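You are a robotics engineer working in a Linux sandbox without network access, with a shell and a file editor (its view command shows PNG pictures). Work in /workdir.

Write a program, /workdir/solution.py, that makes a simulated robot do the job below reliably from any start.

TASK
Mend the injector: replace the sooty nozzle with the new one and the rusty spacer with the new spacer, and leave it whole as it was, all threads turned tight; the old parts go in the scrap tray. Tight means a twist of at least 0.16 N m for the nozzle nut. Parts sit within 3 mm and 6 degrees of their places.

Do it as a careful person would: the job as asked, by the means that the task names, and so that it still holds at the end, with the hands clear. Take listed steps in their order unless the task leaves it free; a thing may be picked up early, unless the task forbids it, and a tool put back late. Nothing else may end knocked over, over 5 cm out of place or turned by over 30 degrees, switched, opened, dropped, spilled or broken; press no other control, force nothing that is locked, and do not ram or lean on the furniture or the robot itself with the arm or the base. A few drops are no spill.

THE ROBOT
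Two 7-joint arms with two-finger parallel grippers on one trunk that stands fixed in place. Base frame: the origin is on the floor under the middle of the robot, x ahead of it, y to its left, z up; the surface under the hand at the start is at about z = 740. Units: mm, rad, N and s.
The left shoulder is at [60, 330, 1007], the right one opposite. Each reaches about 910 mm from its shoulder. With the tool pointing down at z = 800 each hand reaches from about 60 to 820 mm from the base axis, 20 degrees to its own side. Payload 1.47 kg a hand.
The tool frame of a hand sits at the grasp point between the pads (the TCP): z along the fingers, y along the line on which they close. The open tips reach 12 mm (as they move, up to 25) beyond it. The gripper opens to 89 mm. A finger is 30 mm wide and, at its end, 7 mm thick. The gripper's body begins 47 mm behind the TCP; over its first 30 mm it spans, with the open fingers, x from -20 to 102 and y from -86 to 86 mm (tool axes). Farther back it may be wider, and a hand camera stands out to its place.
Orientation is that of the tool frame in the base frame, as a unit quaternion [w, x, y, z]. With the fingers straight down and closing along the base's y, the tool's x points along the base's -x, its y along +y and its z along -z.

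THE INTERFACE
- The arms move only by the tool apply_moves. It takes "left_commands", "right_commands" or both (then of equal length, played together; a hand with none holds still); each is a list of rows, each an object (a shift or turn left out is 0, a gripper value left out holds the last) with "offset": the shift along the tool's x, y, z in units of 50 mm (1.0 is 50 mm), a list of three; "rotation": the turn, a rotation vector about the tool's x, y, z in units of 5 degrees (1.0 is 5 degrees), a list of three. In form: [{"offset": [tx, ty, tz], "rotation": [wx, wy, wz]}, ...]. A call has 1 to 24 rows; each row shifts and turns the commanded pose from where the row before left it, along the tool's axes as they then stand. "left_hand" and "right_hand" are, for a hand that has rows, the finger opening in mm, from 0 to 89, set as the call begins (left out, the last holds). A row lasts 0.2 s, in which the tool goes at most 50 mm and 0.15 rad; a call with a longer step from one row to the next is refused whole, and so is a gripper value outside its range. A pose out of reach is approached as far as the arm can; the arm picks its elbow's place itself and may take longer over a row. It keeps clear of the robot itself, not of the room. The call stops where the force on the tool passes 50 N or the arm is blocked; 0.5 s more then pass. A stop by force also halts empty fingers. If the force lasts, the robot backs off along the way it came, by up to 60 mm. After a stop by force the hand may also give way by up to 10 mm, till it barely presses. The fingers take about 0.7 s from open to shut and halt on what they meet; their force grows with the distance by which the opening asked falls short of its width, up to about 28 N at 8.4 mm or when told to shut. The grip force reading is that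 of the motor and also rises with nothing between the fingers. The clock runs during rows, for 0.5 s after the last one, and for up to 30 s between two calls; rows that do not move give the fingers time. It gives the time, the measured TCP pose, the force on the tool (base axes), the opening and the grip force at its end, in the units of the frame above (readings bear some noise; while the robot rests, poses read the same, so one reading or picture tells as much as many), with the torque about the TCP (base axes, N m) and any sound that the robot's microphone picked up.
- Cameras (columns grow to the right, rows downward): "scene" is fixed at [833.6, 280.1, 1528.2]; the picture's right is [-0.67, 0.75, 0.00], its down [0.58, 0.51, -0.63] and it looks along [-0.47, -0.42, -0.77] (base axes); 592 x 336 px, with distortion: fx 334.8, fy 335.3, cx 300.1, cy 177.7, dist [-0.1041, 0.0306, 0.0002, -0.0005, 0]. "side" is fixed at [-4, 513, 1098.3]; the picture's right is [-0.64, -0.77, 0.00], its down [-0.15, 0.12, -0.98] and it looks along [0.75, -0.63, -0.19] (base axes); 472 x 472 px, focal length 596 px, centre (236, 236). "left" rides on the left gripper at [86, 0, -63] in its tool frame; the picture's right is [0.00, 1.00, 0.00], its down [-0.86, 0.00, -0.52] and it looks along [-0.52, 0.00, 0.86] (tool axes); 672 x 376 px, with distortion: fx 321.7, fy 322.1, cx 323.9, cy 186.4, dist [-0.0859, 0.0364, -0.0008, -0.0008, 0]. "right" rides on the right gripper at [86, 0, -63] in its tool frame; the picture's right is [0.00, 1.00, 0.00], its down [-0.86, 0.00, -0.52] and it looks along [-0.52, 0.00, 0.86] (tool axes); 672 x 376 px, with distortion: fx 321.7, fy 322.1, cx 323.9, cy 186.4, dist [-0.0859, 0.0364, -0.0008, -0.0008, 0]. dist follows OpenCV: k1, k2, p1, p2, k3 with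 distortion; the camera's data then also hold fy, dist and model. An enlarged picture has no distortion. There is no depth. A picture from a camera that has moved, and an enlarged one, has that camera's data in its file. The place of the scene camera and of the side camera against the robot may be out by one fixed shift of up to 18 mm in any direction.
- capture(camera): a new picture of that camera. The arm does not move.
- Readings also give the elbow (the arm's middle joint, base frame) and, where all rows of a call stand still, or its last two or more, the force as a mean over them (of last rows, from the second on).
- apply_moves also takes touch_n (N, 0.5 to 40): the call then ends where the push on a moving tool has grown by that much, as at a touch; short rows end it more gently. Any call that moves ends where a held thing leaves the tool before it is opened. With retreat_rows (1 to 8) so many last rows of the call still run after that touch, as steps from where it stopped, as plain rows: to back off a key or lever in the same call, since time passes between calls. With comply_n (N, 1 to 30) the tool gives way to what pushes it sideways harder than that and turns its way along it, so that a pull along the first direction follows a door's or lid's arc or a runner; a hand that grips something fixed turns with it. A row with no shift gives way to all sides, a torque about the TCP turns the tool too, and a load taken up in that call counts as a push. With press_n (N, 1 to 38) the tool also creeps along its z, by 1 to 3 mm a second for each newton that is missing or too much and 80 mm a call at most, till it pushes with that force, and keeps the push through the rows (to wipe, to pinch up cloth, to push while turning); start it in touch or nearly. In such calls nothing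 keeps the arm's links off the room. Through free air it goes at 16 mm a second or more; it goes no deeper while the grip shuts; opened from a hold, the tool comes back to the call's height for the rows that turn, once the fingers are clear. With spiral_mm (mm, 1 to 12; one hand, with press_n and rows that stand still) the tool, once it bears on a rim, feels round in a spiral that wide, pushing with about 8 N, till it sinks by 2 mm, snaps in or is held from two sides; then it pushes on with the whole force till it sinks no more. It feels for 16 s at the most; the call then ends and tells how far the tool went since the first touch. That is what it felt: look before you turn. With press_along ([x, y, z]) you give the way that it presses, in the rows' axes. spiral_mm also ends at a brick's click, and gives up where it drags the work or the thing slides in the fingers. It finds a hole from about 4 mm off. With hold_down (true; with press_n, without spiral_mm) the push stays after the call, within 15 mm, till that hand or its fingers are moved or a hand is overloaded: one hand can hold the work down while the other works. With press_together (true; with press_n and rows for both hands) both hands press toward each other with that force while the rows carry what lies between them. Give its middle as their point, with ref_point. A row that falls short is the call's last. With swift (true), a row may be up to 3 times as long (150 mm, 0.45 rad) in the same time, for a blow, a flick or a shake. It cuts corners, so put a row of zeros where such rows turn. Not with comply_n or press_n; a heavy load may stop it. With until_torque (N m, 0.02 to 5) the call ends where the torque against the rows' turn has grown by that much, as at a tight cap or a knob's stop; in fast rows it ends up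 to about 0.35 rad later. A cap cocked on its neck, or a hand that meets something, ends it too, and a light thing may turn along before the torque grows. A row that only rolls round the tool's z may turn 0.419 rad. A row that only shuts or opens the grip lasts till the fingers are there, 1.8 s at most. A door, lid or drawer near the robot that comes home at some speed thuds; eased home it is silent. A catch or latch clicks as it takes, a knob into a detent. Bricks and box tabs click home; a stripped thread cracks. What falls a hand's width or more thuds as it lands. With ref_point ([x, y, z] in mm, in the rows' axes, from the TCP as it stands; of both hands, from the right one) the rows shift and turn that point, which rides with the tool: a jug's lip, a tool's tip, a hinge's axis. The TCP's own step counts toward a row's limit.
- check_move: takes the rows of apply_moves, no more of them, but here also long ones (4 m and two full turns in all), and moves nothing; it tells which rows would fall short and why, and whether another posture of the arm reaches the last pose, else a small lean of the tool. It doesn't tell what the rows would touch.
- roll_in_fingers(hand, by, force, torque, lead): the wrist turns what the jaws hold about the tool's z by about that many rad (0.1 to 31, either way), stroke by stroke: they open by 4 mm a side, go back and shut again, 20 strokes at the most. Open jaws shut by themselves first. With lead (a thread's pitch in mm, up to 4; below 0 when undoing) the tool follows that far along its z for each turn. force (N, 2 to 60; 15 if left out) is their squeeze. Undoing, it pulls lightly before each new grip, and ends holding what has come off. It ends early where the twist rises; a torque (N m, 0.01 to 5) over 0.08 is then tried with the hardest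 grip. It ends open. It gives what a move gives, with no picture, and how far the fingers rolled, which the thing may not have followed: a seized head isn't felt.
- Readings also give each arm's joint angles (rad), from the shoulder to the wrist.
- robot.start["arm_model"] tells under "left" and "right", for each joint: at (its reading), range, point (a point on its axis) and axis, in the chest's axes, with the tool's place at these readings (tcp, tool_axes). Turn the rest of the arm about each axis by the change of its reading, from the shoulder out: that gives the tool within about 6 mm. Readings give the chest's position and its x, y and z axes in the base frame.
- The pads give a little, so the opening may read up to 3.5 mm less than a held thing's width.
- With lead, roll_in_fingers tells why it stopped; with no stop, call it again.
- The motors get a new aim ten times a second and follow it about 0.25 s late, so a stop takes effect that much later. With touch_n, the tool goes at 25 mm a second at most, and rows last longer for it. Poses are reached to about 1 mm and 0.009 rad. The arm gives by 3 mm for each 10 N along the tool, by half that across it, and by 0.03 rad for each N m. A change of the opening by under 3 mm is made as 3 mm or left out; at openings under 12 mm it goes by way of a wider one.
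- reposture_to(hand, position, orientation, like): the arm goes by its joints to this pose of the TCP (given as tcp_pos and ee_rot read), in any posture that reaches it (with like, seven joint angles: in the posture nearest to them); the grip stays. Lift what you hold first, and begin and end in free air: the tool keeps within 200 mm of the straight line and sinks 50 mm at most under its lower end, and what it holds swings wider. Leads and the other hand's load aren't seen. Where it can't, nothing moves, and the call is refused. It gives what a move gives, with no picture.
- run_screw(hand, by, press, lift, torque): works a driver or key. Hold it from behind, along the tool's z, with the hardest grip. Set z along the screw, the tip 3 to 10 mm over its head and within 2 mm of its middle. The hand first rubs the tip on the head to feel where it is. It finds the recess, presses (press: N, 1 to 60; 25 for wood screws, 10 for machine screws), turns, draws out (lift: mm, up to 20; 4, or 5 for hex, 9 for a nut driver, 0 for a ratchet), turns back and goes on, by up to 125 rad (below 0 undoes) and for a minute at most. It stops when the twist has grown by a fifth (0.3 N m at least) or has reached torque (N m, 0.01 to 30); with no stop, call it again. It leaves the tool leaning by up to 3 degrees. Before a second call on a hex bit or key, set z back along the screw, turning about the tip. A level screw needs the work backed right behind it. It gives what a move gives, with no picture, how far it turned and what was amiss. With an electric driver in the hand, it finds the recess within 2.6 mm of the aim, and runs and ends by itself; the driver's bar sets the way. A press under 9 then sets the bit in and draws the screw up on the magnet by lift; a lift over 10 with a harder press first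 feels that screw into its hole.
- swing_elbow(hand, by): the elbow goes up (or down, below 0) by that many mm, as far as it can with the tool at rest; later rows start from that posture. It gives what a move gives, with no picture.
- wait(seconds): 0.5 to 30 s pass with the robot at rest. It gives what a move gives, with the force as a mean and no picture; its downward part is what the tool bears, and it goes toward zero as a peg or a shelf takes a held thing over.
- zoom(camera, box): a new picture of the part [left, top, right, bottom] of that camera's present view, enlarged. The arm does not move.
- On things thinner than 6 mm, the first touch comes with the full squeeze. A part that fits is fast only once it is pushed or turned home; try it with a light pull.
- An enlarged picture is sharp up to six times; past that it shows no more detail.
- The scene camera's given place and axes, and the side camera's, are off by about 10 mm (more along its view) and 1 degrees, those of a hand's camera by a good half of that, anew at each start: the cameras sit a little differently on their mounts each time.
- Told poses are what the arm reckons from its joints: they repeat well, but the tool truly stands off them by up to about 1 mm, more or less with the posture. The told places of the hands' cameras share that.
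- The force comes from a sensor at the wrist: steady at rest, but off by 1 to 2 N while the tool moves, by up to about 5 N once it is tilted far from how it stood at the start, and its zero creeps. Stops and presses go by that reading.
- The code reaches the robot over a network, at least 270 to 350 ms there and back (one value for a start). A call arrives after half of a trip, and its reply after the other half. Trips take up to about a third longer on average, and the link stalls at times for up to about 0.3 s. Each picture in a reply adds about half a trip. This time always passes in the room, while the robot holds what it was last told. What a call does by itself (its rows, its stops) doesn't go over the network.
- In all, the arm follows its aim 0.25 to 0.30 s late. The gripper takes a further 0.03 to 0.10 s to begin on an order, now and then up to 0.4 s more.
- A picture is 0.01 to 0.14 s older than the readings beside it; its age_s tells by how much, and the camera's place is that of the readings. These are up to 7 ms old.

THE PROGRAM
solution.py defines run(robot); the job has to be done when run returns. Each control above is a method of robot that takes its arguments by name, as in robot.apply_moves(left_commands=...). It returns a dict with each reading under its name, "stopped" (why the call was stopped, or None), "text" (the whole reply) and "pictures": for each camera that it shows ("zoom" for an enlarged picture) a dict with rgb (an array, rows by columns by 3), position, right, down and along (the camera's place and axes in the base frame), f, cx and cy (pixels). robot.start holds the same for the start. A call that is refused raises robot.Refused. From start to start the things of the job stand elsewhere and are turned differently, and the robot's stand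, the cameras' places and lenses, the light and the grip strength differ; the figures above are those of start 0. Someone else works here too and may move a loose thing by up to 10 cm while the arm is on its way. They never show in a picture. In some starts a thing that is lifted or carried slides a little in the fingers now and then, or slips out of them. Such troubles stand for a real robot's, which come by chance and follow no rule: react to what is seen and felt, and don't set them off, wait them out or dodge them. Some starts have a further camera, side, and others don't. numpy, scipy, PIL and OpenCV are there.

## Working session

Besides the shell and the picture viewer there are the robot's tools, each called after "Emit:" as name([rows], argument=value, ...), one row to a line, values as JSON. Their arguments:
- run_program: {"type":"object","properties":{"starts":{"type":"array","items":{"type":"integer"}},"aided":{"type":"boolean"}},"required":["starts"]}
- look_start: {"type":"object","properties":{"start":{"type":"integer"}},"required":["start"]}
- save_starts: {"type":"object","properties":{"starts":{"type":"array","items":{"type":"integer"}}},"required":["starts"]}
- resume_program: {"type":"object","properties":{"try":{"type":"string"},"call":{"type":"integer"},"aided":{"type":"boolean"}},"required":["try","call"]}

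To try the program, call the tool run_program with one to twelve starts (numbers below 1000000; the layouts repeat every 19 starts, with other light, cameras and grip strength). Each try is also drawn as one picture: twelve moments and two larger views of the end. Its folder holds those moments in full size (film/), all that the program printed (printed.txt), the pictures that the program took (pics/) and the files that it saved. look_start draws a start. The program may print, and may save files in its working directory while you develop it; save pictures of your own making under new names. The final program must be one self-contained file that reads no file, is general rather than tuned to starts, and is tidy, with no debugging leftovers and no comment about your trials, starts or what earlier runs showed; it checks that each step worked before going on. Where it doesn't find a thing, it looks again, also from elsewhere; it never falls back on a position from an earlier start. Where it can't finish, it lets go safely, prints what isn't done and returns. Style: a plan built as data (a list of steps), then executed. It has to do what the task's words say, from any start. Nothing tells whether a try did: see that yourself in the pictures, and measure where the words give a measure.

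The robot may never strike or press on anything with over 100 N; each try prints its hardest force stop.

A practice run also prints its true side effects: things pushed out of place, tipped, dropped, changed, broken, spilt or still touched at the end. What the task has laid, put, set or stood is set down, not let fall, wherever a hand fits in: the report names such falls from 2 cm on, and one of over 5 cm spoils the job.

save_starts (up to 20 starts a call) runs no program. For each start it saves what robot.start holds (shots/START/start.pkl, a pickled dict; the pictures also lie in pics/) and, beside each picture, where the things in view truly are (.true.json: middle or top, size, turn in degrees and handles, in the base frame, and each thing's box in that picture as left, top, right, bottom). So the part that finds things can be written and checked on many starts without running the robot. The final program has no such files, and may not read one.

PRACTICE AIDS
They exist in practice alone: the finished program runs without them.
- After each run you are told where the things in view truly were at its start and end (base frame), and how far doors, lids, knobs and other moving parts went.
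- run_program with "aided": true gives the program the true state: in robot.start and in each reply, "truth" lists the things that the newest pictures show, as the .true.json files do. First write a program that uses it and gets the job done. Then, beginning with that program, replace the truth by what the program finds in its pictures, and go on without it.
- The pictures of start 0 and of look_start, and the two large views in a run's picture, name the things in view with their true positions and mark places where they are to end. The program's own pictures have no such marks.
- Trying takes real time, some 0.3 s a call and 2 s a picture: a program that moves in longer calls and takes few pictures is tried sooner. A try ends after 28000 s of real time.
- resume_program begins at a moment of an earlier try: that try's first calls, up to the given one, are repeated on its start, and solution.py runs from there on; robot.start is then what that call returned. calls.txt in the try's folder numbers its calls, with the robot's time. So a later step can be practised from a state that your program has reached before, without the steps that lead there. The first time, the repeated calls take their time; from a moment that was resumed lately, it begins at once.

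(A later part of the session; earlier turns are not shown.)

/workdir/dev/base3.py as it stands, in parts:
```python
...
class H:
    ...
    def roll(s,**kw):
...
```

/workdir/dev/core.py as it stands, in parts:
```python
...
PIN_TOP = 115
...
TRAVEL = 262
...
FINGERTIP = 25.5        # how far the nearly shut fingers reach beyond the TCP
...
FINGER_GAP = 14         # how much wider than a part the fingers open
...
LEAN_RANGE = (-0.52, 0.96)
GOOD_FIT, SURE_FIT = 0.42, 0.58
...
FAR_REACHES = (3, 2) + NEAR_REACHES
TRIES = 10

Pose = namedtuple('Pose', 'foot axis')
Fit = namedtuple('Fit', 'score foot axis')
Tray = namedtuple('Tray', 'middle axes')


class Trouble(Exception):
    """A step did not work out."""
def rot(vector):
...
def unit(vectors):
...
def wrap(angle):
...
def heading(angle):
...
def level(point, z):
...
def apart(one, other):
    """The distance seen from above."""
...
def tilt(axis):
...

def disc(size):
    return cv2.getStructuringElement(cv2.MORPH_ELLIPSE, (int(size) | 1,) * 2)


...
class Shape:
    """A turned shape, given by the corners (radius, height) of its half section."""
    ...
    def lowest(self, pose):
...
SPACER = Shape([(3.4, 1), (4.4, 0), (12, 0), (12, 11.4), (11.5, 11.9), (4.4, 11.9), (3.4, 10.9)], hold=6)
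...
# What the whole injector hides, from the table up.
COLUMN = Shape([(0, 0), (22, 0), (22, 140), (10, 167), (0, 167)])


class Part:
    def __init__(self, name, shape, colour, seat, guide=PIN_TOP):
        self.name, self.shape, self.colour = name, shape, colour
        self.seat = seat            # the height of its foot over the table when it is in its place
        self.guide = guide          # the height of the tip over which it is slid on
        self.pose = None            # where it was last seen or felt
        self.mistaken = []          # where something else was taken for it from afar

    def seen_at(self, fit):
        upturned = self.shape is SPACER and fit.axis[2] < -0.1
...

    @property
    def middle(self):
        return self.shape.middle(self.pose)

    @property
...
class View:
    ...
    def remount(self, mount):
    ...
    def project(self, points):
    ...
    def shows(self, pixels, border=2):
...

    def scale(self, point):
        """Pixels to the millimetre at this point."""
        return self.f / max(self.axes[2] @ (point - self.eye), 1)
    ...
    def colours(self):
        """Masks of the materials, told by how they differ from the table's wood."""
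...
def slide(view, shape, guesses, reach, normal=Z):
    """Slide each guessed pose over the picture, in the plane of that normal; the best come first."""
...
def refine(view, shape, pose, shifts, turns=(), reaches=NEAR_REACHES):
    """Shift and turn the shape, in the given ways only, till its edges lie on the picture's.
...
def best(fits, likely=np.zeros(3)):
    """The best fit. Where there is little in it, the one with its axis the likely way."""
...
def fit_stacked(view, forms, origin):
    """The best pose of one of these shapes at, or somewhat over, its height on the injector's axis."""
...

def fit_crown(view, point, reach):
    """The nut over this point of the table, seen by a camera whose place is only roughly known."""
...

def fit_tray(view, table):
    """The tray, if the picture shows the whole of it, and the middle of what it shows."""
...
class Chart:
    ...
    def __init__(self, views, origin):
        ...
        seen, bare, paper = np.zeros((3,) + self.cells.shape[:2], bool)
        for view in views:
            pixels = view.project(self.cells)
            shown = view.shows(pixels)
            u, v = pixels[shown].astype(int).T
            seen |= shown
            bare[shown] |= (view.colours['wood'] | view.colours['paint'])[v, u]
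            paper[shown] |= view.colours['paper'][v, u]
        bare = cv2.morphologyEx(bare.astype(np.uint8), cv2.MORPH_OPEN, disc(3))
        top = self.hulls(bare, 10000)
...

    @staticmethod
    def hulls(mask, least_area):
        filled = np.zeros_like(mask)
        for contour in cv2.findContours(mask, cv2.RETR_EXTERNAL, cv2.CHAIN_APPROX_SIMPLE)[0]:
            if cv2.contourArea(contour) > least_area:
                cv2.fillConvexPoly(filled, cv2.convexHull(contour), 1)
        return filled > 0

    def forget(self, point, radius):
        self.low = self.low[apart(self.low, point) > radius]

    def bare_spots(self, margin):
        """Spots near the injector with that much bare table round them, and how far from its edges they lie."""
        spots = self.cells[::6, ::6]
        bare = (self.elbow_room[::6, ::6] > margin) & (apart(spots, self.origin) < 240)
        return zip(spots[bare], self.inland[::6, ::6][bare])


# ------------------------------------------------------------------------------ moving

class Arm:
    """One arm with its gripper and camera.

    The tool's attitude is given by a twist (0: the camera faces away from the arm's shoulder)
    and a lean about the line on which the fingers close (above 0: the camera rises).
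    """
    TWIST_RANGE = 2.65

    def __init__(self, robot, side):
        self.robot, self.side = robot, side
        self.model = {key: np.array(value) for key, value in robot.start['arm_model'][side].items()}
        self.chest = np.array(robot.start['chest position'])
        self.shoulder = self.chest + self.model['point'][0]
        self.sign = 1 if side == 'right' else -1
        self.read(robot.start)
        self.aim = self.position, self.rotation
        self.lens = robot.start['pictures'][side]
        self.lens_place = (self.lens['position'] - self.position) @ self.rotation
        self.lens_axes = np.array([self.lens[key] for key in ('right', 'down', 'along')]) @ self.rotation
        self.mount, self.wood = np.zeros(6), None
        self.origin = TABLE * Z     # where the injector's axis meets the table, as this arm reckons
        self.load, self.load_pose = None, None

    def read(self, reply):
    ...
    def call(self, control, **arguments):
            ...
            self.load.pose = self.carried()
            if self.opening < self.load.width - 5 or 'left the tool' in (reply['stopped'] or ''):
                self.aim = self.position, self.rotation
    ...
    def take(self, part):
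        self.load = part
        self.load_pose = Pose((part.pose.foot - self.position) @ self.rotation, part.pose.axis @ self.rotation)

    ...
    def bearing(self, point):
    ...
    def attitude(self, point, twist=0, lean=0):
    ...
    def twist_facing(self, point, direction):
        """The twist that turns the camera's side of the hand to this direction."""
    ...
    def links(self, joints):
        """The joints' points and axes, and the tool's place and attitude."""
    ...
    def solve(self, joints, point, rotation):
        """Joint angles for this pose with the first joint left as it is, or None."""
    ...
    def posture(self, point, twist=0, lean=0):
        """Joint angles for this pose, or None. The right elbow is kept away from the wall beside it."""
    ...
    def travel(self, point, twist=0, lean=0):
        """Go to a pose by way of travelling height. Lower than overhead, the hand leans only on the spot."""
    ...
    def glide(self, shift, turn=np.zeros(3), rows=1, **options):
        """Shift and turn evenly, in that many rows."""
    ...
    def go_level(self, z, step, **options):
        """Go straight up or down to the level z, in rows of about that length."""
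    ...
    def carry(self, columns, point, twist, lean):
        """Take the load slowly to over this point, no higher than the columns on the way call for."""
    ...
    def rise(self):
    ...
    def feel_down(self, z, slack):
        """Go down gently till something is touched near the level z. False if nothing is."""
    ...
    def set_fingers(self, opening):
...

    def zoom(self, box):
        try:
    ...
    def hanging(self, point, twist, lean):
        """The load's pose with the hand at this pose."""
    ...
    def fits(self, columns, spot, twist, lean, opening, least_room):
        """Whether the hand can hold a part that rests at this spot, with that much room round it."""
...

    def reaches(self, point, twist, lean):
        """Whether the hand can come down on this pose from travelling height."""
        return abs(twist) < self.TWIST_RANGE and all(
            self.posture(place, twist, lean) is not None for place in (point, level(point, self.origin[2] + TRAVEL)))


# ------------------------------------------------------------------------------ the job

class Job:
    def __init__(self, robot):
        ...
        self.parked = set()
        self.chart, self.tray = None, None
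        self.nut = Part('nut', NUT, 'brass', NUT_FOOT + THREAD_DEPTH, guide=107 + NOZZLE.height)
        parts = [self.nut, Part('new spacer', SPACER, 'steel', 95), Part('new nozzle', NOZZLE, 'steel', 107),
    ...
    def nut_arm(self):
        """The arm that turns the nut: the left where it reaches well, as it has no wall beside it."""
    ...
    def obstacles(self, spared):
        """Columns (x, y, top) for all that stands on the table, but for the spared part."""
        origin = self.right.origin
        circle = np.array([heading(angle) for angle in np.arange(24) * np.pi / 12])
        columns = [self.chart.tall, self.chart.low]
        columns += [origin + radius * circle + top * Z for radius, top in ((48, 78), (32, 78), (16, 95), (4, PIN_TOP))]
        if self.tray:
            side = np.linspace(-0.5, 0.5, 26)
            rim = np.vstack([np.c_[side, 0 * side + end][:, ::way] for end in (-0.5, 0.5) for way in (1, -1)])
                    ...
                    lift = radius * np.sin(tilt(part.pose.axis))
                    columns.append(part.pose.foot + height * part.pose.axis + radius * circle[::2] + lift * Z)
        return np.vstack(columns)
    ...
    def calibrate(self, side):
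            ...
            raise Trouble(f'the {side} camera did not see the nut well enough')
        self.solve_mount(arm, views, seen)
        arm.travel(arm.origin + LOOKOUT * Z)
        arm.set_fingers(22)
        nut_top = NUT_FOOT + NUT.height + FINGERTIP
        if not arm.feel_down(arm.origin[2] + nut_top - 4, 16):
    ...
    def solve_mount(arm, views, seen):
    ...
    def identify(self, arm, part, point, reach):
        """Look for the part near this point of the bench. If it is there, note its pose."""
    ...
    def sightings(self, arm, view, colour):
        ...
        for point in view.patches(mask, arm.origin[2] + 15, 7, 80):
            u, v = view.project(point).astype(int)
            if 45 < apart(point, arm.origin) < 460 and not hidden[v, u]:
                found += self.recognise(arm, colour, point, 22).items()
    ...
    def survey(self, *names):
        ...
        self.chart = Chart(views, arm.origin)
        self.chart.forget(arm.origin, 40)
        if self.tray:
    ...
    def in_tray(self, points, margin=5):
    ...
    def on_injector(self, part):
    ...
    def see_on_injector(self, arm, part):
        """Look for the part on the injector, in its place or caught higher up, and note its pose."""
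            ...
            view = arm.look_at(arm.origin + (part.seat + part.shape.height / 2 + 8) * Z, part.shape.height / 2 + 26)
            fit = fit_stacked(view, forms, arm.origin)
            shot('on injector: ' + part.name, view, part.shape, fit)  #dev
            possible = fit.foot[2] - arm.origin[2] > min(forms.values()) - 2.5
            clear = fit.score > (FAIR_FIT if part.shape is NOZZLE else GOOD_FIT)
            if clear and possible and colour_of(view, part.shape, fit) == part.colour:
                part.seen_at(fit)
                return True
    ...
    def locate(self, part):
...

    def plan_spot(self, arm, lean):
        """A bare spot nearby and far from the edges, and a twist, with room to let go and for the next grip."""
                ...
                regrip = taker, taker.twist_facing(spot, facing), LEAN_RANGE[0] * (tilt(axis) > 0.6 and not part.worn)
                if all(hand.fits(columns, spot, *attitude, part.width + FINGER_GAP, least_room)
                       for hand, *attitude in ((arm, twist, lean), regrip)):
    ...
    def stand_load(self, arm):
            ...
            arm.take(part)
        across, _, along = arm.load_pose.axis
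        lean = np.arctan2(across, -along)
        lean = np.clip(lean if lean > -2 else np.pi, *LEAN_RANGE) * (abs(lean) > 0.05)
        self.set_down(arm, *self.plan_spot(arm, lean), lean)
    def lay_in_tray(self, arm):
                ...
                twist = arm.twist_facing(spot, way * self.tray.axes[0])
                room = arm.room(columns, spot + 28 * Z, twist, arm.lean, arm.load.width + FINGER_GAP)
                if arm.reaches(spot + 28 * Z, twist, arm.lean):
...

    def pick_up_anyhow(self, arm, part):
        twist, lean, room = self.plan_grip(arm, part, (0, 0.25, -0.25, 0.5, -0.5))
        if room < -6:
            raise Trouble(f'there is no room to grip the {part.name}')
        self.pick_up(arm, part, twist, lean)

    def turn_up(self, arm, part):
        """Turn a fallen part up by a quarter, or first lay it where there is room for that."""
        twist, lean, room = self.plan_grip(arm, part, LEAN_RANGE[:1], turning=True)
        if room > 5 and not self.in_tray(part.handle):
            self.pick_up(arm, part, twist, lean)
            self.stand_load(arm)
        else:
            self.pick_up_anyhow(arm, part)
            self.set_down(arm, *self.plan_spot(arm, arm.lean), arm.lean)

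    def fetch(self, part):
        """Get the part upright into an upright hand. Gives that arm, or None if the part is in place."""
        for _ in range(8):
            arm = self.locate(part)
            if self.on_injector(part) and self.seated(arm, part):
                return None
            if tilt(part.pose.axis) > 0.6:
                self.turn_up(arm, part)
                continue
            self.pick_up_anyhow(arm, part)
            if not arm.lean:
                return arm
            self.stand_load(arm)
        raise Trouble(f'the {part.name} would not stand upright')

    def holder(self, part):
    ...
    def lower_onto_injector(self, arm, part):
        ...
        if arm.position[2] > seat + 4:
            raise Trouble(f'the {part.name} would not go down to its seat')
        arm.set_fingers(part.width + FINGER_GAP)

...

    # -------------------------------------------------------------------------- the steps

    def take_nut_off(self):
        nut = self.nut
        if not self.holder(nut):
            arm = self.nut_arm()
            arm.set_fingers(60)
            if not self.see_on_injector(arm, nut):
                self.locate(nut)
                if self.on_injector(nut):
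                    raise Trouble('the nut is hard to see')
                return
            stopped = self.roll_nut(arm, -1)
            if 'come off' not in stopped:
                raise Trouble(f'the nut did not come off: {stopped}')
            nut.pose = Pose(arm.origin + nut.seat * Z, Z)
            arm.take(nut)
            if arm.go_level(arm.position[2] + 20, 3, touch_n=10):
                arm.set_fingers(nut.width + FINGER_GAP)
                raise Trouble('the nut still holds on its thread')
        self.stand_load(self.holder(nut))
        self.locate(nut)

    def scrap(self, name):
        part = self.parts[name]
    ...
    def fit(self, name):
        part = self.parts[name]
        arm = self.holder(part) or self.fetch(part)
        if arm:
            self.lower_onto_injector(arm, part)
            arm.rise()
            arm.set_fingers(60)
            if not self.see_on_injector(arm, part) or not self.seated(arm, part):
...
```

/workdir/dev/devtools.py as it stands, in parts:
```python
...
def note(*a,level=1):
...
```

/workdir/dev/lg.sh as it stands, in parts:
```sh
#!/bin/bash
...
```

```bash
cd /workdir && dev/lg.sh 018_start4 403 437 120 | grep " r "; cd dev; python - <<'E'
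from offline import *
R,L=arms(4)
def nat(p,tw,le):
    p=np.array(p,float); b=R.bearing(p); ro=R.attitude(p,tw,le)
    j=R.solve(np.array([b,0,0,1.9,0,1.2,tw]),p,ro); j2=R.posture(p,tw,le)
    f=lambda j:None if j is None else (j[1].round(2),R.links(j)[0][3].round())
    return f(j),f(j2)
for a in [([481.5,-133.7,793],-.81,-.52),([470,-146.9,807],-.24,.54),([465,-149.5,796],0,.96),([465,-149.5,1002],0,.96),([437,-250,771],0,0),([375,-30,1002],0,0),([375,-30,860],0,0),([500,60,796],0,.96),([500,60,1002],0,.96),([465,-149.5,796],1.6,.96),([465,-149.5,796],-1.6,.96),([465,-149.5,796],2.4,.96)]:
    print(a,nat(*a))
print(R.links(R.joints)[0][3],R.robot.start['right_elbow'])
E
```

```text
[403 941s] r repos {} [481.5, -133.0, 1002.0] F [0.4, 0.0, -0.2] o 60.0 e-310.2 []
[404 942s] r repos {} [481.9, -132.7, 1001.6] F [-0.4, 0.3, 1.9] o 60.0 e-262.9 []
[405 944s] r apply {right_hand: np.float64(48.8)} [481.2, -133.7, 1001.3] F [-0.2, -0.1, 1.6] o 49.2 e-263.0 []
[406 949s] r apply {touch_n: 5} [481.4, -132.8, 885.8] F [-0.4, -0.1, 1.4] o 49.2 e-255.0 []
[407 954s] r apply {touch_n: 5} [481.6, -133.4, 803.4] F [-0.9, -0.2, 1.4] o 49.2 e-244.0 []
[409 956s] r apply {} [481.5, -133.5, 803.2] F [-0.5, -0.1, 1.7] o 49.2 e-244.0 []
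[410 957s] r apply {touch_n: 4} [480.9, -133.7, 780.6] F [-0.3, -0.2, 1.4] o 49.2 e-240.0 []
[411 959s] r apply {touch_n: 3} [481.0, -133.6, 772.2] F [-0.5, -0.7, 1.2] o 49.2 e-237.9 []
[412 962s] r apply {right_hand: 0} [481.1, -133.6, 772.6] F [-0.3, -0.2, 1.3] o 34.8 e-238.1 []
[414 964s] r apply {touch_n: 10} [481.3, -133.4, 794.3] F [-0.4, -0.4, -0.5] o 34.8 e-241.8 []
[415 970s] r apply {touch_n: 10} [474.4, -140.8, 807.7] F [0.8, 0.1, -2.0] o 34.8 e-302.9 []
[416 974s] r apply {touch_n: 10} [470.0, -146.9, 807.1] F [1.3, 0.0, -1.9] o 34.8 e-380.0 [the right forearm leant on so
[417 977s] r wait {seconds: 2} [469.9, -146.6, 807.2] F [1.2, 0.3, -2.1] o 34.8 e-380.0 []
[418 979s] r apply {} [470.1, -146.6, 827.7] F [0.8, 0.1, -2.0] o 34.8 e-339.9 []
[419 982s] r apply {} [470.1, -146.8, 1002.2] F [1.5, 0.1, -2.1] o 34.8 e-216.0 []
[420 983s] r apply {touch_n: 10} [470.0, -146.6, 1001.3] F [1.2, 0.4, -2.2] o 34.8 e-216.0 []
[421 991s] r apply {touch_n: 10} [396.7, -57.8, 966.3] F [0.6, -0.5, -2.1] o 34.8 e-195.1 []
[422 993s] r apply {touch_n: 10} [375.1, -30.9, 964.9] F [0.7, 0.0, -2.0] o 34.8 e-187.0 []
[425 996s] r apply {touch_n: 10} [375.1, -30.8, 964.9] F [0.3, -0.1, -1.7] o 34.8 e-187.0 []
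[426 1003s] r apply {touch_n: 10} [438.7, -113.5, 888.3] F [1.6, 0.7, -1.6] o 34.8 e-235.1 []
[427 1007s] r apply {touch_n: 10} [466.5, -150.4, 827.9] F [1.8, 0.8, -1.0] o 34.8 e-118.1 []
[428 1010s] r apply {touch_n: 4} [466.4, -151.2, 782.8] F [1.8, 1.2, -1.0] o 34.8 e-90.0 []
[429 1012s] r apply {touch_n: 3} [466.9, -150.9, 775.9] F [2.0, 0.6, 0.7] o 34.8 e-86.9 ["stopped in row 7 (right hand):
[430 1013s] r apply {right_hand: np.float64(48.8)} [466.9, -150.9, 775.9] F [1.6, 0.7, 1.0] o 48.4 e-86.9 []
[431 1015s] r apply {} [466.4, -150.8, 796.3] F [1.8, 1.0, 0.5] o 48.4 e-98.1 []
[432 1018s] r apply {} [466.1, -150.1, 1001.5] F [1.4, 1.1, 0.4] o 48.4 e-238.1 []
[433 1021s] r wait {seconds: 2} [466.2, -150.3, 1001.7] F [1.4, 0.8, 0.6] o 48.4 e-238.1 []
[434 1022s] r apply {right_hand: 60} [466.2, -150.3, 1001.7] F [1.7, 0.7, 0.7] o 59.6 e-238.1 []
[435 1026s] r repos {} [466.4, -150.4, 1001.5] F [0.2, -0.1, 0.4] o 59.6 e-307.9 []
[436 1027s] r repos {} [479.6, -143.2, 1001.1] F [0.3, -0.2, 0.1] o 59.6 e-308.1 []
([481.5, -133.7, 793], -0.81, -0.52) ((np.float64(0.54), array([ 234., -240., 1231.])), (np.float64(0.54), array([ 234., -240., 1231.])))
([470, -146.9, 807], -0.24, 0.54) ((np.float64(0.15), array([ 143., -285., 1289.])), (np.float64(0.15), array([ 143., -285., 1289.])))
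([465, -149.5, 796], 0, 0.96) ((np.float64(0.56), array([ 243., -248., 1227.])), (np.float64(0.56), array([ 243., -248., 1227.])))
([465, -149.5, 1002], 0, 0.96) ((np.float64(-0.46), array([ -15., -364., 1293.])), (np.float64(-0.43), array([ -16., -323., 1295.])))
([437, -250, 771], 0, 0) ((np.float64(0.13), array([ 147., -312., 1291.])), (np.float64(0.13), array([ 147., -312., 1291.])))
([375, -30, 1002], 0, 0) ((np.float64(-0.14), array([  69., -322., 1304.])), (np.float64(-0.18), array([  46., -296., 1302.])))
([375, -30, 860], 0, 0) ((np.float64(0.04), array([ 107., -286., 1298.])), (np.float64(0.04), array([ 107., -286., 1298.])))
([500, 60, 796], 0, 0.96) ((np.float64(0.66), array([ 226., -183., 1205.])), (np.float64(0.66), array([ 226., -183., 1205.])))
([500, 60, 1002], 0, 0.96) ((np.float64(0.04), array([ 109., -287., 1297.])), (np.float64(0.04), array([ 109., -287., 1297.])))
([465, -149.5, 796], 1.6, 0.96) ((np.float64(0.56), array([ 231., -230., 1229.])), (np.float64(0.56), array([ 231., -230., 1229.])))
([465, -149.5, 796], -1.6, 0.96) ((np.float64(0.56), array([ 249., -270., 1229.])), (np.float64(0.56), array([ 249., -270., 1229.])))
([465, -149.5, 796], 2.4, 0.96) ((np.float64(0.86), array([ 286., -211., 1159.])), (np.float64(0.86), array([ 286., -211., 1159.])))
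[   6.89 -374.18 1296.47] [6.9, -373.9, 1296.9]
```

```bash
cd /workdir/dev; cat > t_ik.py <<'E'
from offline import *
from scipy.spatial.transform import Rotation
R,L=arms(4)
lo,hi=R.model['range'].T; print(R.model['range'])
def track(j,p,ro,W,k=0):
    for _ in range(6):
        pts,ax,tcp,re=R.links(j)
        e=np.r_[p-tcp,300*Rotation.from_matrix(ro@re.T).as_rotvec()]
        J=np.vstack([np.cross(ax,tcp-pts).T,300*ax.T])*W
        j=j+W*(J.T@np.linalg.solve(J@J.T+np.eye(6),e))
    return j
def path(j,a,b,n,W):
    out=[]
    for s in np.linspace(a,b,n):
        j=track(j,s[:3],R.attitude(s[:3],s[3],s[4]),W); out.append(R.links(j)[0][3][1])
    return j,out
for W in (np.ones(7),np.array([.5,.5,.5,.5,1,1,1])):
    p=np.array([481.5,-133.5,1002]); j=R.posture(p,-.81,-.52); print('start',R.links(j)[0][3],j)
    j,o=path(j,np.r_[p,-.81,-.52],np.r_[481.3,-133.4,794,-.81,-.52],40,W); print(np.round(o[::8]),'-> -242')
    j,o=path(j,np.r_[481.3,-133.4,794,-.81,-.52],np.r_[465,-149.5,800,0,.96],51,W); print(np.round(o[::6]),'24:-303 36:-380',j)
E
python t_ik.py; grep -c . /workdir/runs/018_start4/calls.txt; sed -n 414,418p /workdir/runs/018_start4/calls.txt
```

```text
[[-3.05  3.05]
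 [-2.02  2.06]
 [-3.05  3.05]
 [-0.05  3.16]
 [-3.05  3.05]
 [-1.66  3.11]
 [-3.05  3.05]]
start [ 180.33 -262.64 1270.61] [ 0.44  0.31  0.2   1.56 -0.35  1.72 -0.58]
[-263. -261. -258. -253. -247.] -> -242
[-240. -263. -281. -294. -302. -307. -375. -440. -451.] 24:-303 36:-380 [-0.62  1.07  1.09  2.78  0.31 -1.31 -0.97]
start [ 180.33 -262.64 1270.61] [ 0.44  0.31  0.2   1.56 -0.35  1.72 -0.58]
[-263. -261. -258. -253. -247.] -> -242
[-241. -261. -277. -289. -296. -295. -291. -297. -301.] 24:-303 36:-380 [ 0.25  0.11  0.16  2.65  3.15  0.58 -3.17]
531
414 964.2 s apply_moves
415 969.9 s apply_moves
416 974.5 s apply_moves
417 977.3 s wait
418 979.4 s apply_moves
```

```bash
cd /workdir && cp dev/core.py dev/core_v15.py && python - <<'E'
import sys; sys.path.insert(0,'dev'); from ed import *
rep('''Tray = namedtuple('Tray', 'middle axes')
''','''Tray = namedtuple('Tray', 'middle axes')
# The hand's attitude, its shift along the fingers' width, and whether it takes a lying part by its ends.
Grip = namedtuple('Grip', 'twist lean offset endwise')
''')
rep('''def disc(size):''','''def block(x_range, y_range, top):
    """A block as columns (x, y, top)."""
    xs, ys = (np.linspace(low, high, int((high - low) / 6) + 2) for low, high in (x_range, y_range))
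    return np.array([(x, y, top) for x in xs for y in ys])


def disc(size):''')
rep('''COLUMN = Shape([(0, 0), (22, 0), (22, 140), (10, 167), (0, 167)])
''','''COLUMN = Shape([(0, 0), (22, 0), (22, 140), (10, 167), (0, 167)])
# The holder (plate, jaws, bolts) and the injector's body (flange, inlet, stem, pin); x runs along the inlet.
FIXTURE = np.vstack([block((-40, 40), (-55, 55), 10), block((-24, 24), (-28, 28), 20),
                     *(block((x - 5, x + 5), (y - 5, y + 5), 18) for x in (-29, 29) for y in (-45, 45)),
                     block((-14, 14), (-31, 31), 34), block((0, 42), (-9, 9), 53),
                     block((-13, 13), (-13, 13), 95), block((-3, 3), (-3, 3), PIN_TOP)])
''')
rep('''        self.mistaken = []          # where something else was taken for it from afar
''','''        self.mistaken = []          # where something else was taken for it from afar
        self.tried = []             # the places and grips with which it could not be picked up
''')
rep('''    def scale(self, point):
''','''    def sample(self, mask, points):
        """The mask's values at these points; False for those outside the picture."""
        pixels = self.project(points)
        u, v = np.moveaxis(np.clip(pixels, 0, self.size - 1).astype(int), -1, 0)
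        return mask[v, u] & self.shows(pixels)

    def scale(self, point):
''')
between('''        for view in views:
            pixels = view.project(self.cells)''','''        bare = cv2.morphologyEx(bare''','''        for view in views:
            seen |= view.shows(view.project(self.cells))
            bare |= view.sample(view.colours['wood'] | view.colours['paint'], self.cells)
            paper |= view.sample(view.colours['paper'], self.cells)
''')
rep('''            u, v = view.project(point).astype(int)
            if 45 < apart(point, arm.origin) < 460 and not hidden[v, u]:''','''            if 45 < apart(point, arm.origin) < 460 and not view.sample(hidden, point):''')
rep('''def fit_crown(view, point, reach):''','''def fit_caught(view, part, origin):
    """The best pose of a part that hangs, perhaps aslant, on the tip over which it is slid."""
    axes = [Z] + [rot(slant * heading(angle)) @ Z for slant in (0.17, 0.34) for angle in np.arange(6) * np.pi / 3]
    heights = np.arange(part.seat + 4, part.guide + 6, 7)
    guesses = [Pose(origin + height * Z, axis) for height in heights for axis in axes]
    slid = slide(view, part.shape, guesses, 9, np.cross(view.axes[0], Z))
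    return best(refine(view, part.shape, fit, [X, Y, Z], [X, Y], FAR_REACHES) for fit in slid[:6])


def fit_crown(view, point, reach):''')
rep('''def fit_tray(view, table):''','''def find_inlet(views, origin):
    """The direction of the injector's side inlet, told by its red cap."""
    angles = np.arange(120) * np.pi / 60
    caps = np.array([origin + 36 * heading(angle) + 44 * Z for angle in angles])
    votes = sum(view.sample(view.colours['tray'], caps) for view in views)
    return angles[sum(np.roll(votes, shift) * (9 - abs(shift)) for shift in range(-8, 9)).argmax()]


def fit_tray(view, table):''')
rep('''            fit = fit_stacked(view, forms, arm.origin)
''','''            fit = fit_stacked(view, forms, arm.origin)
            if fit.score < SURE_FIT:
                caught = fit_caught(view, part, arm.origin)
                note('   stacked', fit.score, 'caught', caught)  #dev
                fit = caught if caught.score > max(fit.score + 0.08, GOOD_FIT) else fit
''')
rep('''        self.chart, self.tray = None, None
''','''        self.chart, self.tray, self.fixture = None, None, None
''')
between('''        origin = self.right.origin
        circle''','''        if self.tray:
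            side =''','''        circle = np.array([heading(angle) for angle in np.arange(12) * np.pi / 6])
        columns = [self.chart.tall, self.chart.low, self.fixture]
''')
rep("radius * circle[::2]","radius * circle")
rep('''        self.solve_mount(arm, views, seen)
        for part in''','''        self.solve_mount(arm, views, seen)
        self.fixture = arm.origin + FIXTURE @ rot(Z * find_inlet(views, arm.origin)).T
        note('   inlet', np.degrees(find_inlet(views, arm.origin)))  #dev
        for part in''')
rep("self.chart.forget(arm.origin, 40)","self.chart.forget(arm.origin, 80)")

# the arm
rep('''        self.load, self.load_pose = None, None
''','''        self.load, self.load_pose, self.load_width = None, None, None
''')
rep("self.opening < self.load.width - 5","self.opening < self.load_width - 4")
rep('''        self.load = part
''','''        self.load, self.load_width = part, self.opening
''')
rep('''    def zoom(self, box):''','''    def let_go(self):
        self.set_fingers(self.opening + FINGER_GAP + 1)

    def zoom(self, box):''')
between('''    def reaches(self, point, twist, lean):''','''# ------------------------------------------------------------------------------ the job''','''    def reaches(self, point, twist, lean):
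        """Whether the hand can come down on this pose. With a straight wrist the elbow would swing about."""
        postures = (self.posture(place, twist, lean) for place in (point, level(point, self.origin[2] + TRAVEL)))
        return abs(twist) < self.TWIST_RANGE and all(joints is not None and joints[5] > 0.5 for joints in postures)


''')

between('''    @staticmethod
    def grip_point(''','''    def plan_spot(''','''    @staticmethod
    def grip_point(arm, part, grip):
        """The TCP's place for a grip as deep as the surface under the part allows, and that depth."""
        across, _, along = arm.attitude(part.handle, grip.twist, grip.lean).T
        centre = (part.middle if grip.endwise else part.handle) + grip.offset * across
        floor = part.shape.lowest(part.pose) + 2 + 13.5 * abs(np.sin(grip.lean))
        depth = min((centre[2] - floor) / np.cos(grip.lean), 9.5)
        return centre + (max(depth, 0) - FINGERTIP) * along, depth

    def grips(self, arm, part):
        """All the ways to grip a part that stands or lies on the bench."""
        axis = part.pose.axis
        if np.sin(tilt(axis)) < 0.15:
            twists = [(twist, False) for twist in np.linspace(-2.6, 2.6, 27)]
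        else:
            ways = [(axis, False)] + [(np.cross(axis, Z), True)] * bool(abs(axis[2]) < 0.15)
            twists = [(arm.twist_facing(part.handle, sign * way), endwise) for way, endwise in ways for sign in (1, -1)]
        return [Grip(twist, lean, offset, endwise) for twist, endwise in twists
                for lean in (0, 0.25, -0.25, 0.5, -0.5, 0.75) for offset in (0, 8, -8)]

    def choose_grip(self, arm, part, grips):
        """The best of these grips that is in reach, or None, and its room. One that has failed counts for less."""
        columns, options = self.obstacles(part), []
        failed = [grip for place, grip in part.tried if apart(place, part.middle) < 8]
        for grip in grips:
            point, depth = self.grip_point(arm, part, grip)
            pose = point, grip.twist, grip.lean, part.span(grip) + FINGER_GAP
            room = min(arm.room(columns, *pose), 30)
            room -= 12 * sum(abs(old.twist - grip.twist) + abs(old.lean - grip.lean) < 0.45 for old in failed)
            bother = 0.5 * abs(grip.twist) + 0.5 * abs(grip.offset) + 8 * grip.endwise
            bother += (6 + 12 * abs(grip.lean)) * (grip.lean != 0) + 2 * max(2 - depth, 0)
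            options.append((min(room, 20) / 2 + min(room, 4) - bother, grip, room, pose))
        for _, grip, room, pose in sorted(options, key=lambda option: -option[0]):
            if arm.room(self.chart.tall, *pose) > -6 and arm.reaches(*pose[:3]):
                note('   grip', part.name, pose[0], np.array(grip, float), 'room %.0f' % room)  #dev
                return grip, room
        return None, -np.inf

    def pick_up(self, arm, part, grip):
        """Grip a part that has just been seen, after a last look from close by."""
        part.tried.append((part.middle, grip))
        point, depth = self.grip_point(arm, part, grip)
        arm.travel(level(point, arm.origin[2] + TRAVEL), grip.twist, grip.lean)
        slant = 0 if grip.endwise else abs(part.pose.axis @ arm.rotation[:, 1])
        opening = part.span(grip) + FINGER_GAP + slant * part.shape.height
        arm.set_fingers(opening)
        if not self.on_injector(part):
            if arm.go_level(point[2] + part.shape.height * abs(part.pose.axis[2]) + 30, 5, touch_n=5):
                raise Trouble(f'the hand met something over the {part.name}')
            before = part.pose
            found = self.identify(arm, part, part.shape.middle(before), 12)
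            if not found or part.pose.axis @ before.axis < 0.98 or apart(part.middle, part.shape.middle(before)) > 8:
                raise Trouble(f'the {part.name} is no longer as it was seen')
            point, depth = self.grip_point(arm, part, grip)
            arm.glide(level(point - arm.aim[0], 0))
        if arm.go_level(point[2] + 8, 5, touch_n=4) or arm.go_level(point[2], 2, touch_n=3):
            if arm.position[2] > point[2] + max(depth - 3, 4):
                raise Trouble(f'the fingers met something on the way to the {part.name}')
            arm.go_level(arm.position[2] + 1.5, 2)
        arm.set_fingers(0)
        if abs(arm.opening - part.span(grip) + 1) > 3:
            arm.set_fingers(opening)
            raise Trouble(f'the fingers did not close on the {part.name}')
        if not grip.endwise:
            part.square(arm.position, arm.rotation[:, 1])
        part.tried = []
        arm.take(part)

    def set_down(self, arm, spot, twist, lean):
        """Put the load on the surface at spot, by touch, and let go."""
        part, pose = arm.load, arm.hanging(spot, twist, lean)
        fingers = spot[2] + FINGERTIP * np.cos(lean) + 13.5 * abs(np.sin(lean))
        point = level(2 * spot - part.shape.middle(pose), max(2 * spot[2] - part.shape.lowest(pose), fingers))
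        arm.carry(self.obstacles(part), point, twist, lean)
        touched = arm.feel_down(point[2], 10) or arm.feel_down(fingers - 4, 100)
        note('   set down', part.name, 'expected', point, 'got', arm.position, touched)  #dev
        if not touched or arm.position[2] > point[2] + 19:
            self.chart.low = np.vstack([self.chart.low, level(spot, part.shape.lowest(part.pose))])
            raise Trouble(f'the {part.name} did not come to rest where it should')
        arm.let_go()
        arm.rise()

''')
rep('''    @property
    def middle(self):
        return self.shape.middle(self.pose)
''','''    def span(self, grip):
        return self.shape.height if grip.endwise else self.width

    def square(self, point, closing):
        """Jaws that have shut about this point, along that line, have centred and straightened it."""
        axis = unit(self.pose.axis - closing * (self.pose.axis @ closing))
        handle = self.handle - closing * ((self.handle - point) @ closing)
        self.pose = Pose(handle - axis * self.shape.hold, axis)

    @property
    def middle(self):
        return self.shape.middle(self.pose)
''')
rep('''                if all(hand.fits(columns, spot, *attitude, part.width + FINGER_GAP, least_room)''','''                if all(hand.fits(columns, spot, *attitude, max(arm.opening, part.width) + FINGER_GAP, least_room)''')
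rep('''        across, _, along = arm.load_pose.axis
        lean = np.arctan2(across, -along)
''','''        across, closing, along = arm.load_pose.axis
        lean = np.arctan2(across, -along) if abs(closing) < 0.7 else 0
''')
rep("arm.load.width + FINGER_GAP)","arm.opening + FINGER_GAP)")
between('''    def pick_up_anyhow(''','''    def fetch(''','''    def pick_up_anyhow(self, arm, part):
        """Grip the part in the best way that there is. One that has to be taken by its ends is only moved."""
        axis = part.pose.axis
        if self.on_injector(part) and tilt(axis) < 0.5:
            twist = wrap(2 * arm.twist_facing(part.handle, np.cross(axis, Z))) / 2
            grip = Grip(twist * (tilt(axis) > 0.07), 0, 0, False)
        else:
            grip, _ = self.choose_grip(arm, part, self.grips(arm, part))
        if not grip:
            raise Trouble(f'the {part.name} is out of reach')
        self.pick_up(arm, part, grip)
        if grip.endwise:
            self.move_aside(arm)

    def move_aside(self, arm):
        self.set_down(arm, *self.plan_spot(arm, arm.lean), arm.lean)

    def turn_up(self, arm, part):
        """Turn a fallen part up by a quarter, with its top toward the camera, or first lay it where there is room."""
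        twists = [arm.twist_facing(part.handle, way * part.pose.axis) for way in (1, -1)[:1 + (part.shape is SPACER)]]
        grip, room = self.choose_grip(arm, part, [Grip(twist, LEAN_RANGE[0], 0, False) for twist in twists])
        if room > 5 and not self.in_tray(part.handle):
            self.pick_up(arm, part, grip)
            self.stand_load(arm)
        else:
            self.pick_up_anyhow(arm, part)
            if arm.load:
                self.move_aside(arm)

''')
rep('''            raise Trouble(f'the {part.name} would not go down to its seat')
        arm.set_fingers(part.width + FINGER_GAP)''','''            raise Trouble(f'the {part.name} would not go down to its seat')
        arm.let_go()''')
between('''    def take_nut_off(self):''','''    def scrap(self, name):''','''    def take_nut_off(self):
        nut = self.nut
        if not self.holder(nut):
            arm = self.nut_arm()
            arm.set_fingers(60)
            if not self.see_on_injector(arm, nut):
                self.locate(nut)
                if self.on_injector(nut):
                    raise Trouble('the nut is hard to see')
                return
            if nut.pose.foot[2] > arm.origin[2] + nut.seat + 4:
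                self.pick_up_anyhow(arm, nut)
            else:
                self.unscrew_nut(arm)
        self.stand_load(self.holder(nut))
        if self.locate(nut) and self.on_injector(nut):
            raise Trouble('the nut is still on the injector')

''')
rep('''    # -------------------------------------------------------------------------- the steps
''','''    def unscrew_nut(self, arm):
        stopped = self.roll_nut(arm, -1)
        if 'come off' not in stopped:
            raise Trouble(f'the nut did not come off: {stopped}')
        self.nut.pose = Pose(arm.origin + (self.nut.seat + 4) * Z, Z)
        arm.take(self.nut)
        if arm.go_level(arm.position[2] + 20, 3, touch_n=10):
            arm.let_go()
            raise Trouble('the nut still holds on its thread')

    # -------------------------------------------------------------------------- the steps
''')
rep('''        arm = self.holder(part) or self.fetch(part)
''','''        arm = self.holder(part)
        if arm and (arm.lean or tilt(part.pose.axis) > 0.14):
            self.stand_load(arm)
        arm = self.holder(part) or self.fetch(part)
''')
rep("TRIES = 10","TRIES = 12")
save()
E
cd dev && cat > t_in.py <<'E'
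from offline import *
import re,collections
for run in sys.argv[1:]:
    t=open(f'/workdir/runs/{run}/dev.txt').read()
    mo=re.findall(r'mount \[.*?\] \[.*?\] \[ *([\d.]+) +(-?[\d.]+) *\] ([\d.]+)',t)
    if len(mo)<4: continue
    L,Rr=np.array(mo[1],float),np.array(mo[3],float)
    mt=re.findall(r'mount \[(.*?)\] \[(.*?)\]',t)[3]; mount=np.r_[np.array(mt[0].split(),float),np.radians(np.array(mt[1].split(),float))]
    vs=[view_of(m) for m in metas(run) if m['tag']=='calib'][-6:]
    for v in vs: v.remount(mount)
    hands=dict(re.findall(r'\[(\d+) \d+s\] +([lr]) ',t)); out=[]
    for m in metas(run):
        if not m['tag'].startswith('on inj') or m['fit'][0]>0.42 and 'start13' not in run: continue
        o=L if hands.get(str(m['n']-1),'r')=='l' else Rr
        nm=m['tag'][13:]; p=C.Part('',C.NUT,'',89,161) if nm=='nut' else C.Part('',C.SPACER,'',95) if 'spacer' in nm else C.Part('',C.NOZZLE,'',107)
        f=C.fit_caught(view_of(m),p,o)
        out.append('%d %s %.2f>%.2f(%.0f,%.0f)'%(m['n'],nm[:1]+nm[-6:][:2],m['fit'][0],f.score,f.foot[2]-o[2],np.degrees(C.tilt(f.axis))))
    print(run,np.degrees(C.find_inlet(vs,Rr)).round(),' | '.join(out[:12]))
E
python t_in.py $(cd ../runs; ls -d 016* 017* 018*)
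```

```text
016_start0 180.0 
016_start10 180.0 
016_start11 180.0 123 nnu 0.40>0.61(83,0)
016_start12 180.0 
016_start7 180.0 109 nnu 0.36>0.52(83,0) | 304 nnu 0.37>0.51(83,0)
016_start8 180.0 101 nnu 0.40>0.56(83,0) | 106 nnu 0.39>0.61(82,0) | 303 nnu 0.39>0.56(83,0)
017_start14 180.0 
017_start15 180.0 
017_start16 180.0 109 nnu 0.42>0.62(83,0)
017_start17 180.0 
017_start18 180.0 
018_start1 180.0 122 nnu 0.10>0.20(72,10) | 127 nnu 0.09>0.17(76,19) | 132 nnu 0.08>0.16(73,10) | 144 nnu 0.09>0.17(93,20) | 149 nnu 0.12>0.20(89,19) | 154 nnu 0.09>0.14(92,21) | 192 sno 0.22>0.33(96,20) | 197 sno 0.25>0.33(97,22) | 202 sno 0.20>0.38(97,22)
018_start13 180.0 112 nnu 0.72>0.62(83,0) | 133 nnu 0.29>0.66(113,10) | 138 nnu 0.32>0.71(113,10) | 143 nnu 0.40>0.61(113,11) | 153 nnu 0.46>0.59(113,11) | 164 nnu 0.31>0.67(113,10) | 169 nnu 0.35>0.70(113,10) | 174 nnu 0.41>0.61(113,11) | 184 nnu 0.44>0.58(113,11) | 195 nnu 0.32>0.66(113,10) | 200 nnu 0.31>0.71(113,10) | 205 nnu 0.34>0.61(113,11)
018_start2 180.0 
018_start3 180.0 139 nnu 0.23>0.19(89,21) | 144 nnu 0.22>0.19(97,22) | 149 nnu 0.21>0.15(101,19) | 183 nnu 0.22>0.18(72,11) | 188 nnu 0.26>0.20(97,17) | 193 nnu 0.22>0.16(83,9) | 214 nnu 0.23>0.19(90,20) | 219 nnu 0.23>0.18(96,21) | 224 nnu 0.21>0.16(102,19) | 259 nnu 0.21>0.16(74,11) | 264 nnu 0.27>0.18(80,10) | 269 nnu 0.22>0.16(84,11)
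018_start4 180.0 129 nnu 0.24>0.19(93,19) | 134 nnu 0.22>0.26(85,21) | 139 nnu 0.22>0.16(93,18) | 218 rsp 0.31>0.32(83,20) | 223 rsp 0.40>0.43(82,16) | 228 rsp 0.31>0.32(86,10)
018_start5 177.0 
```

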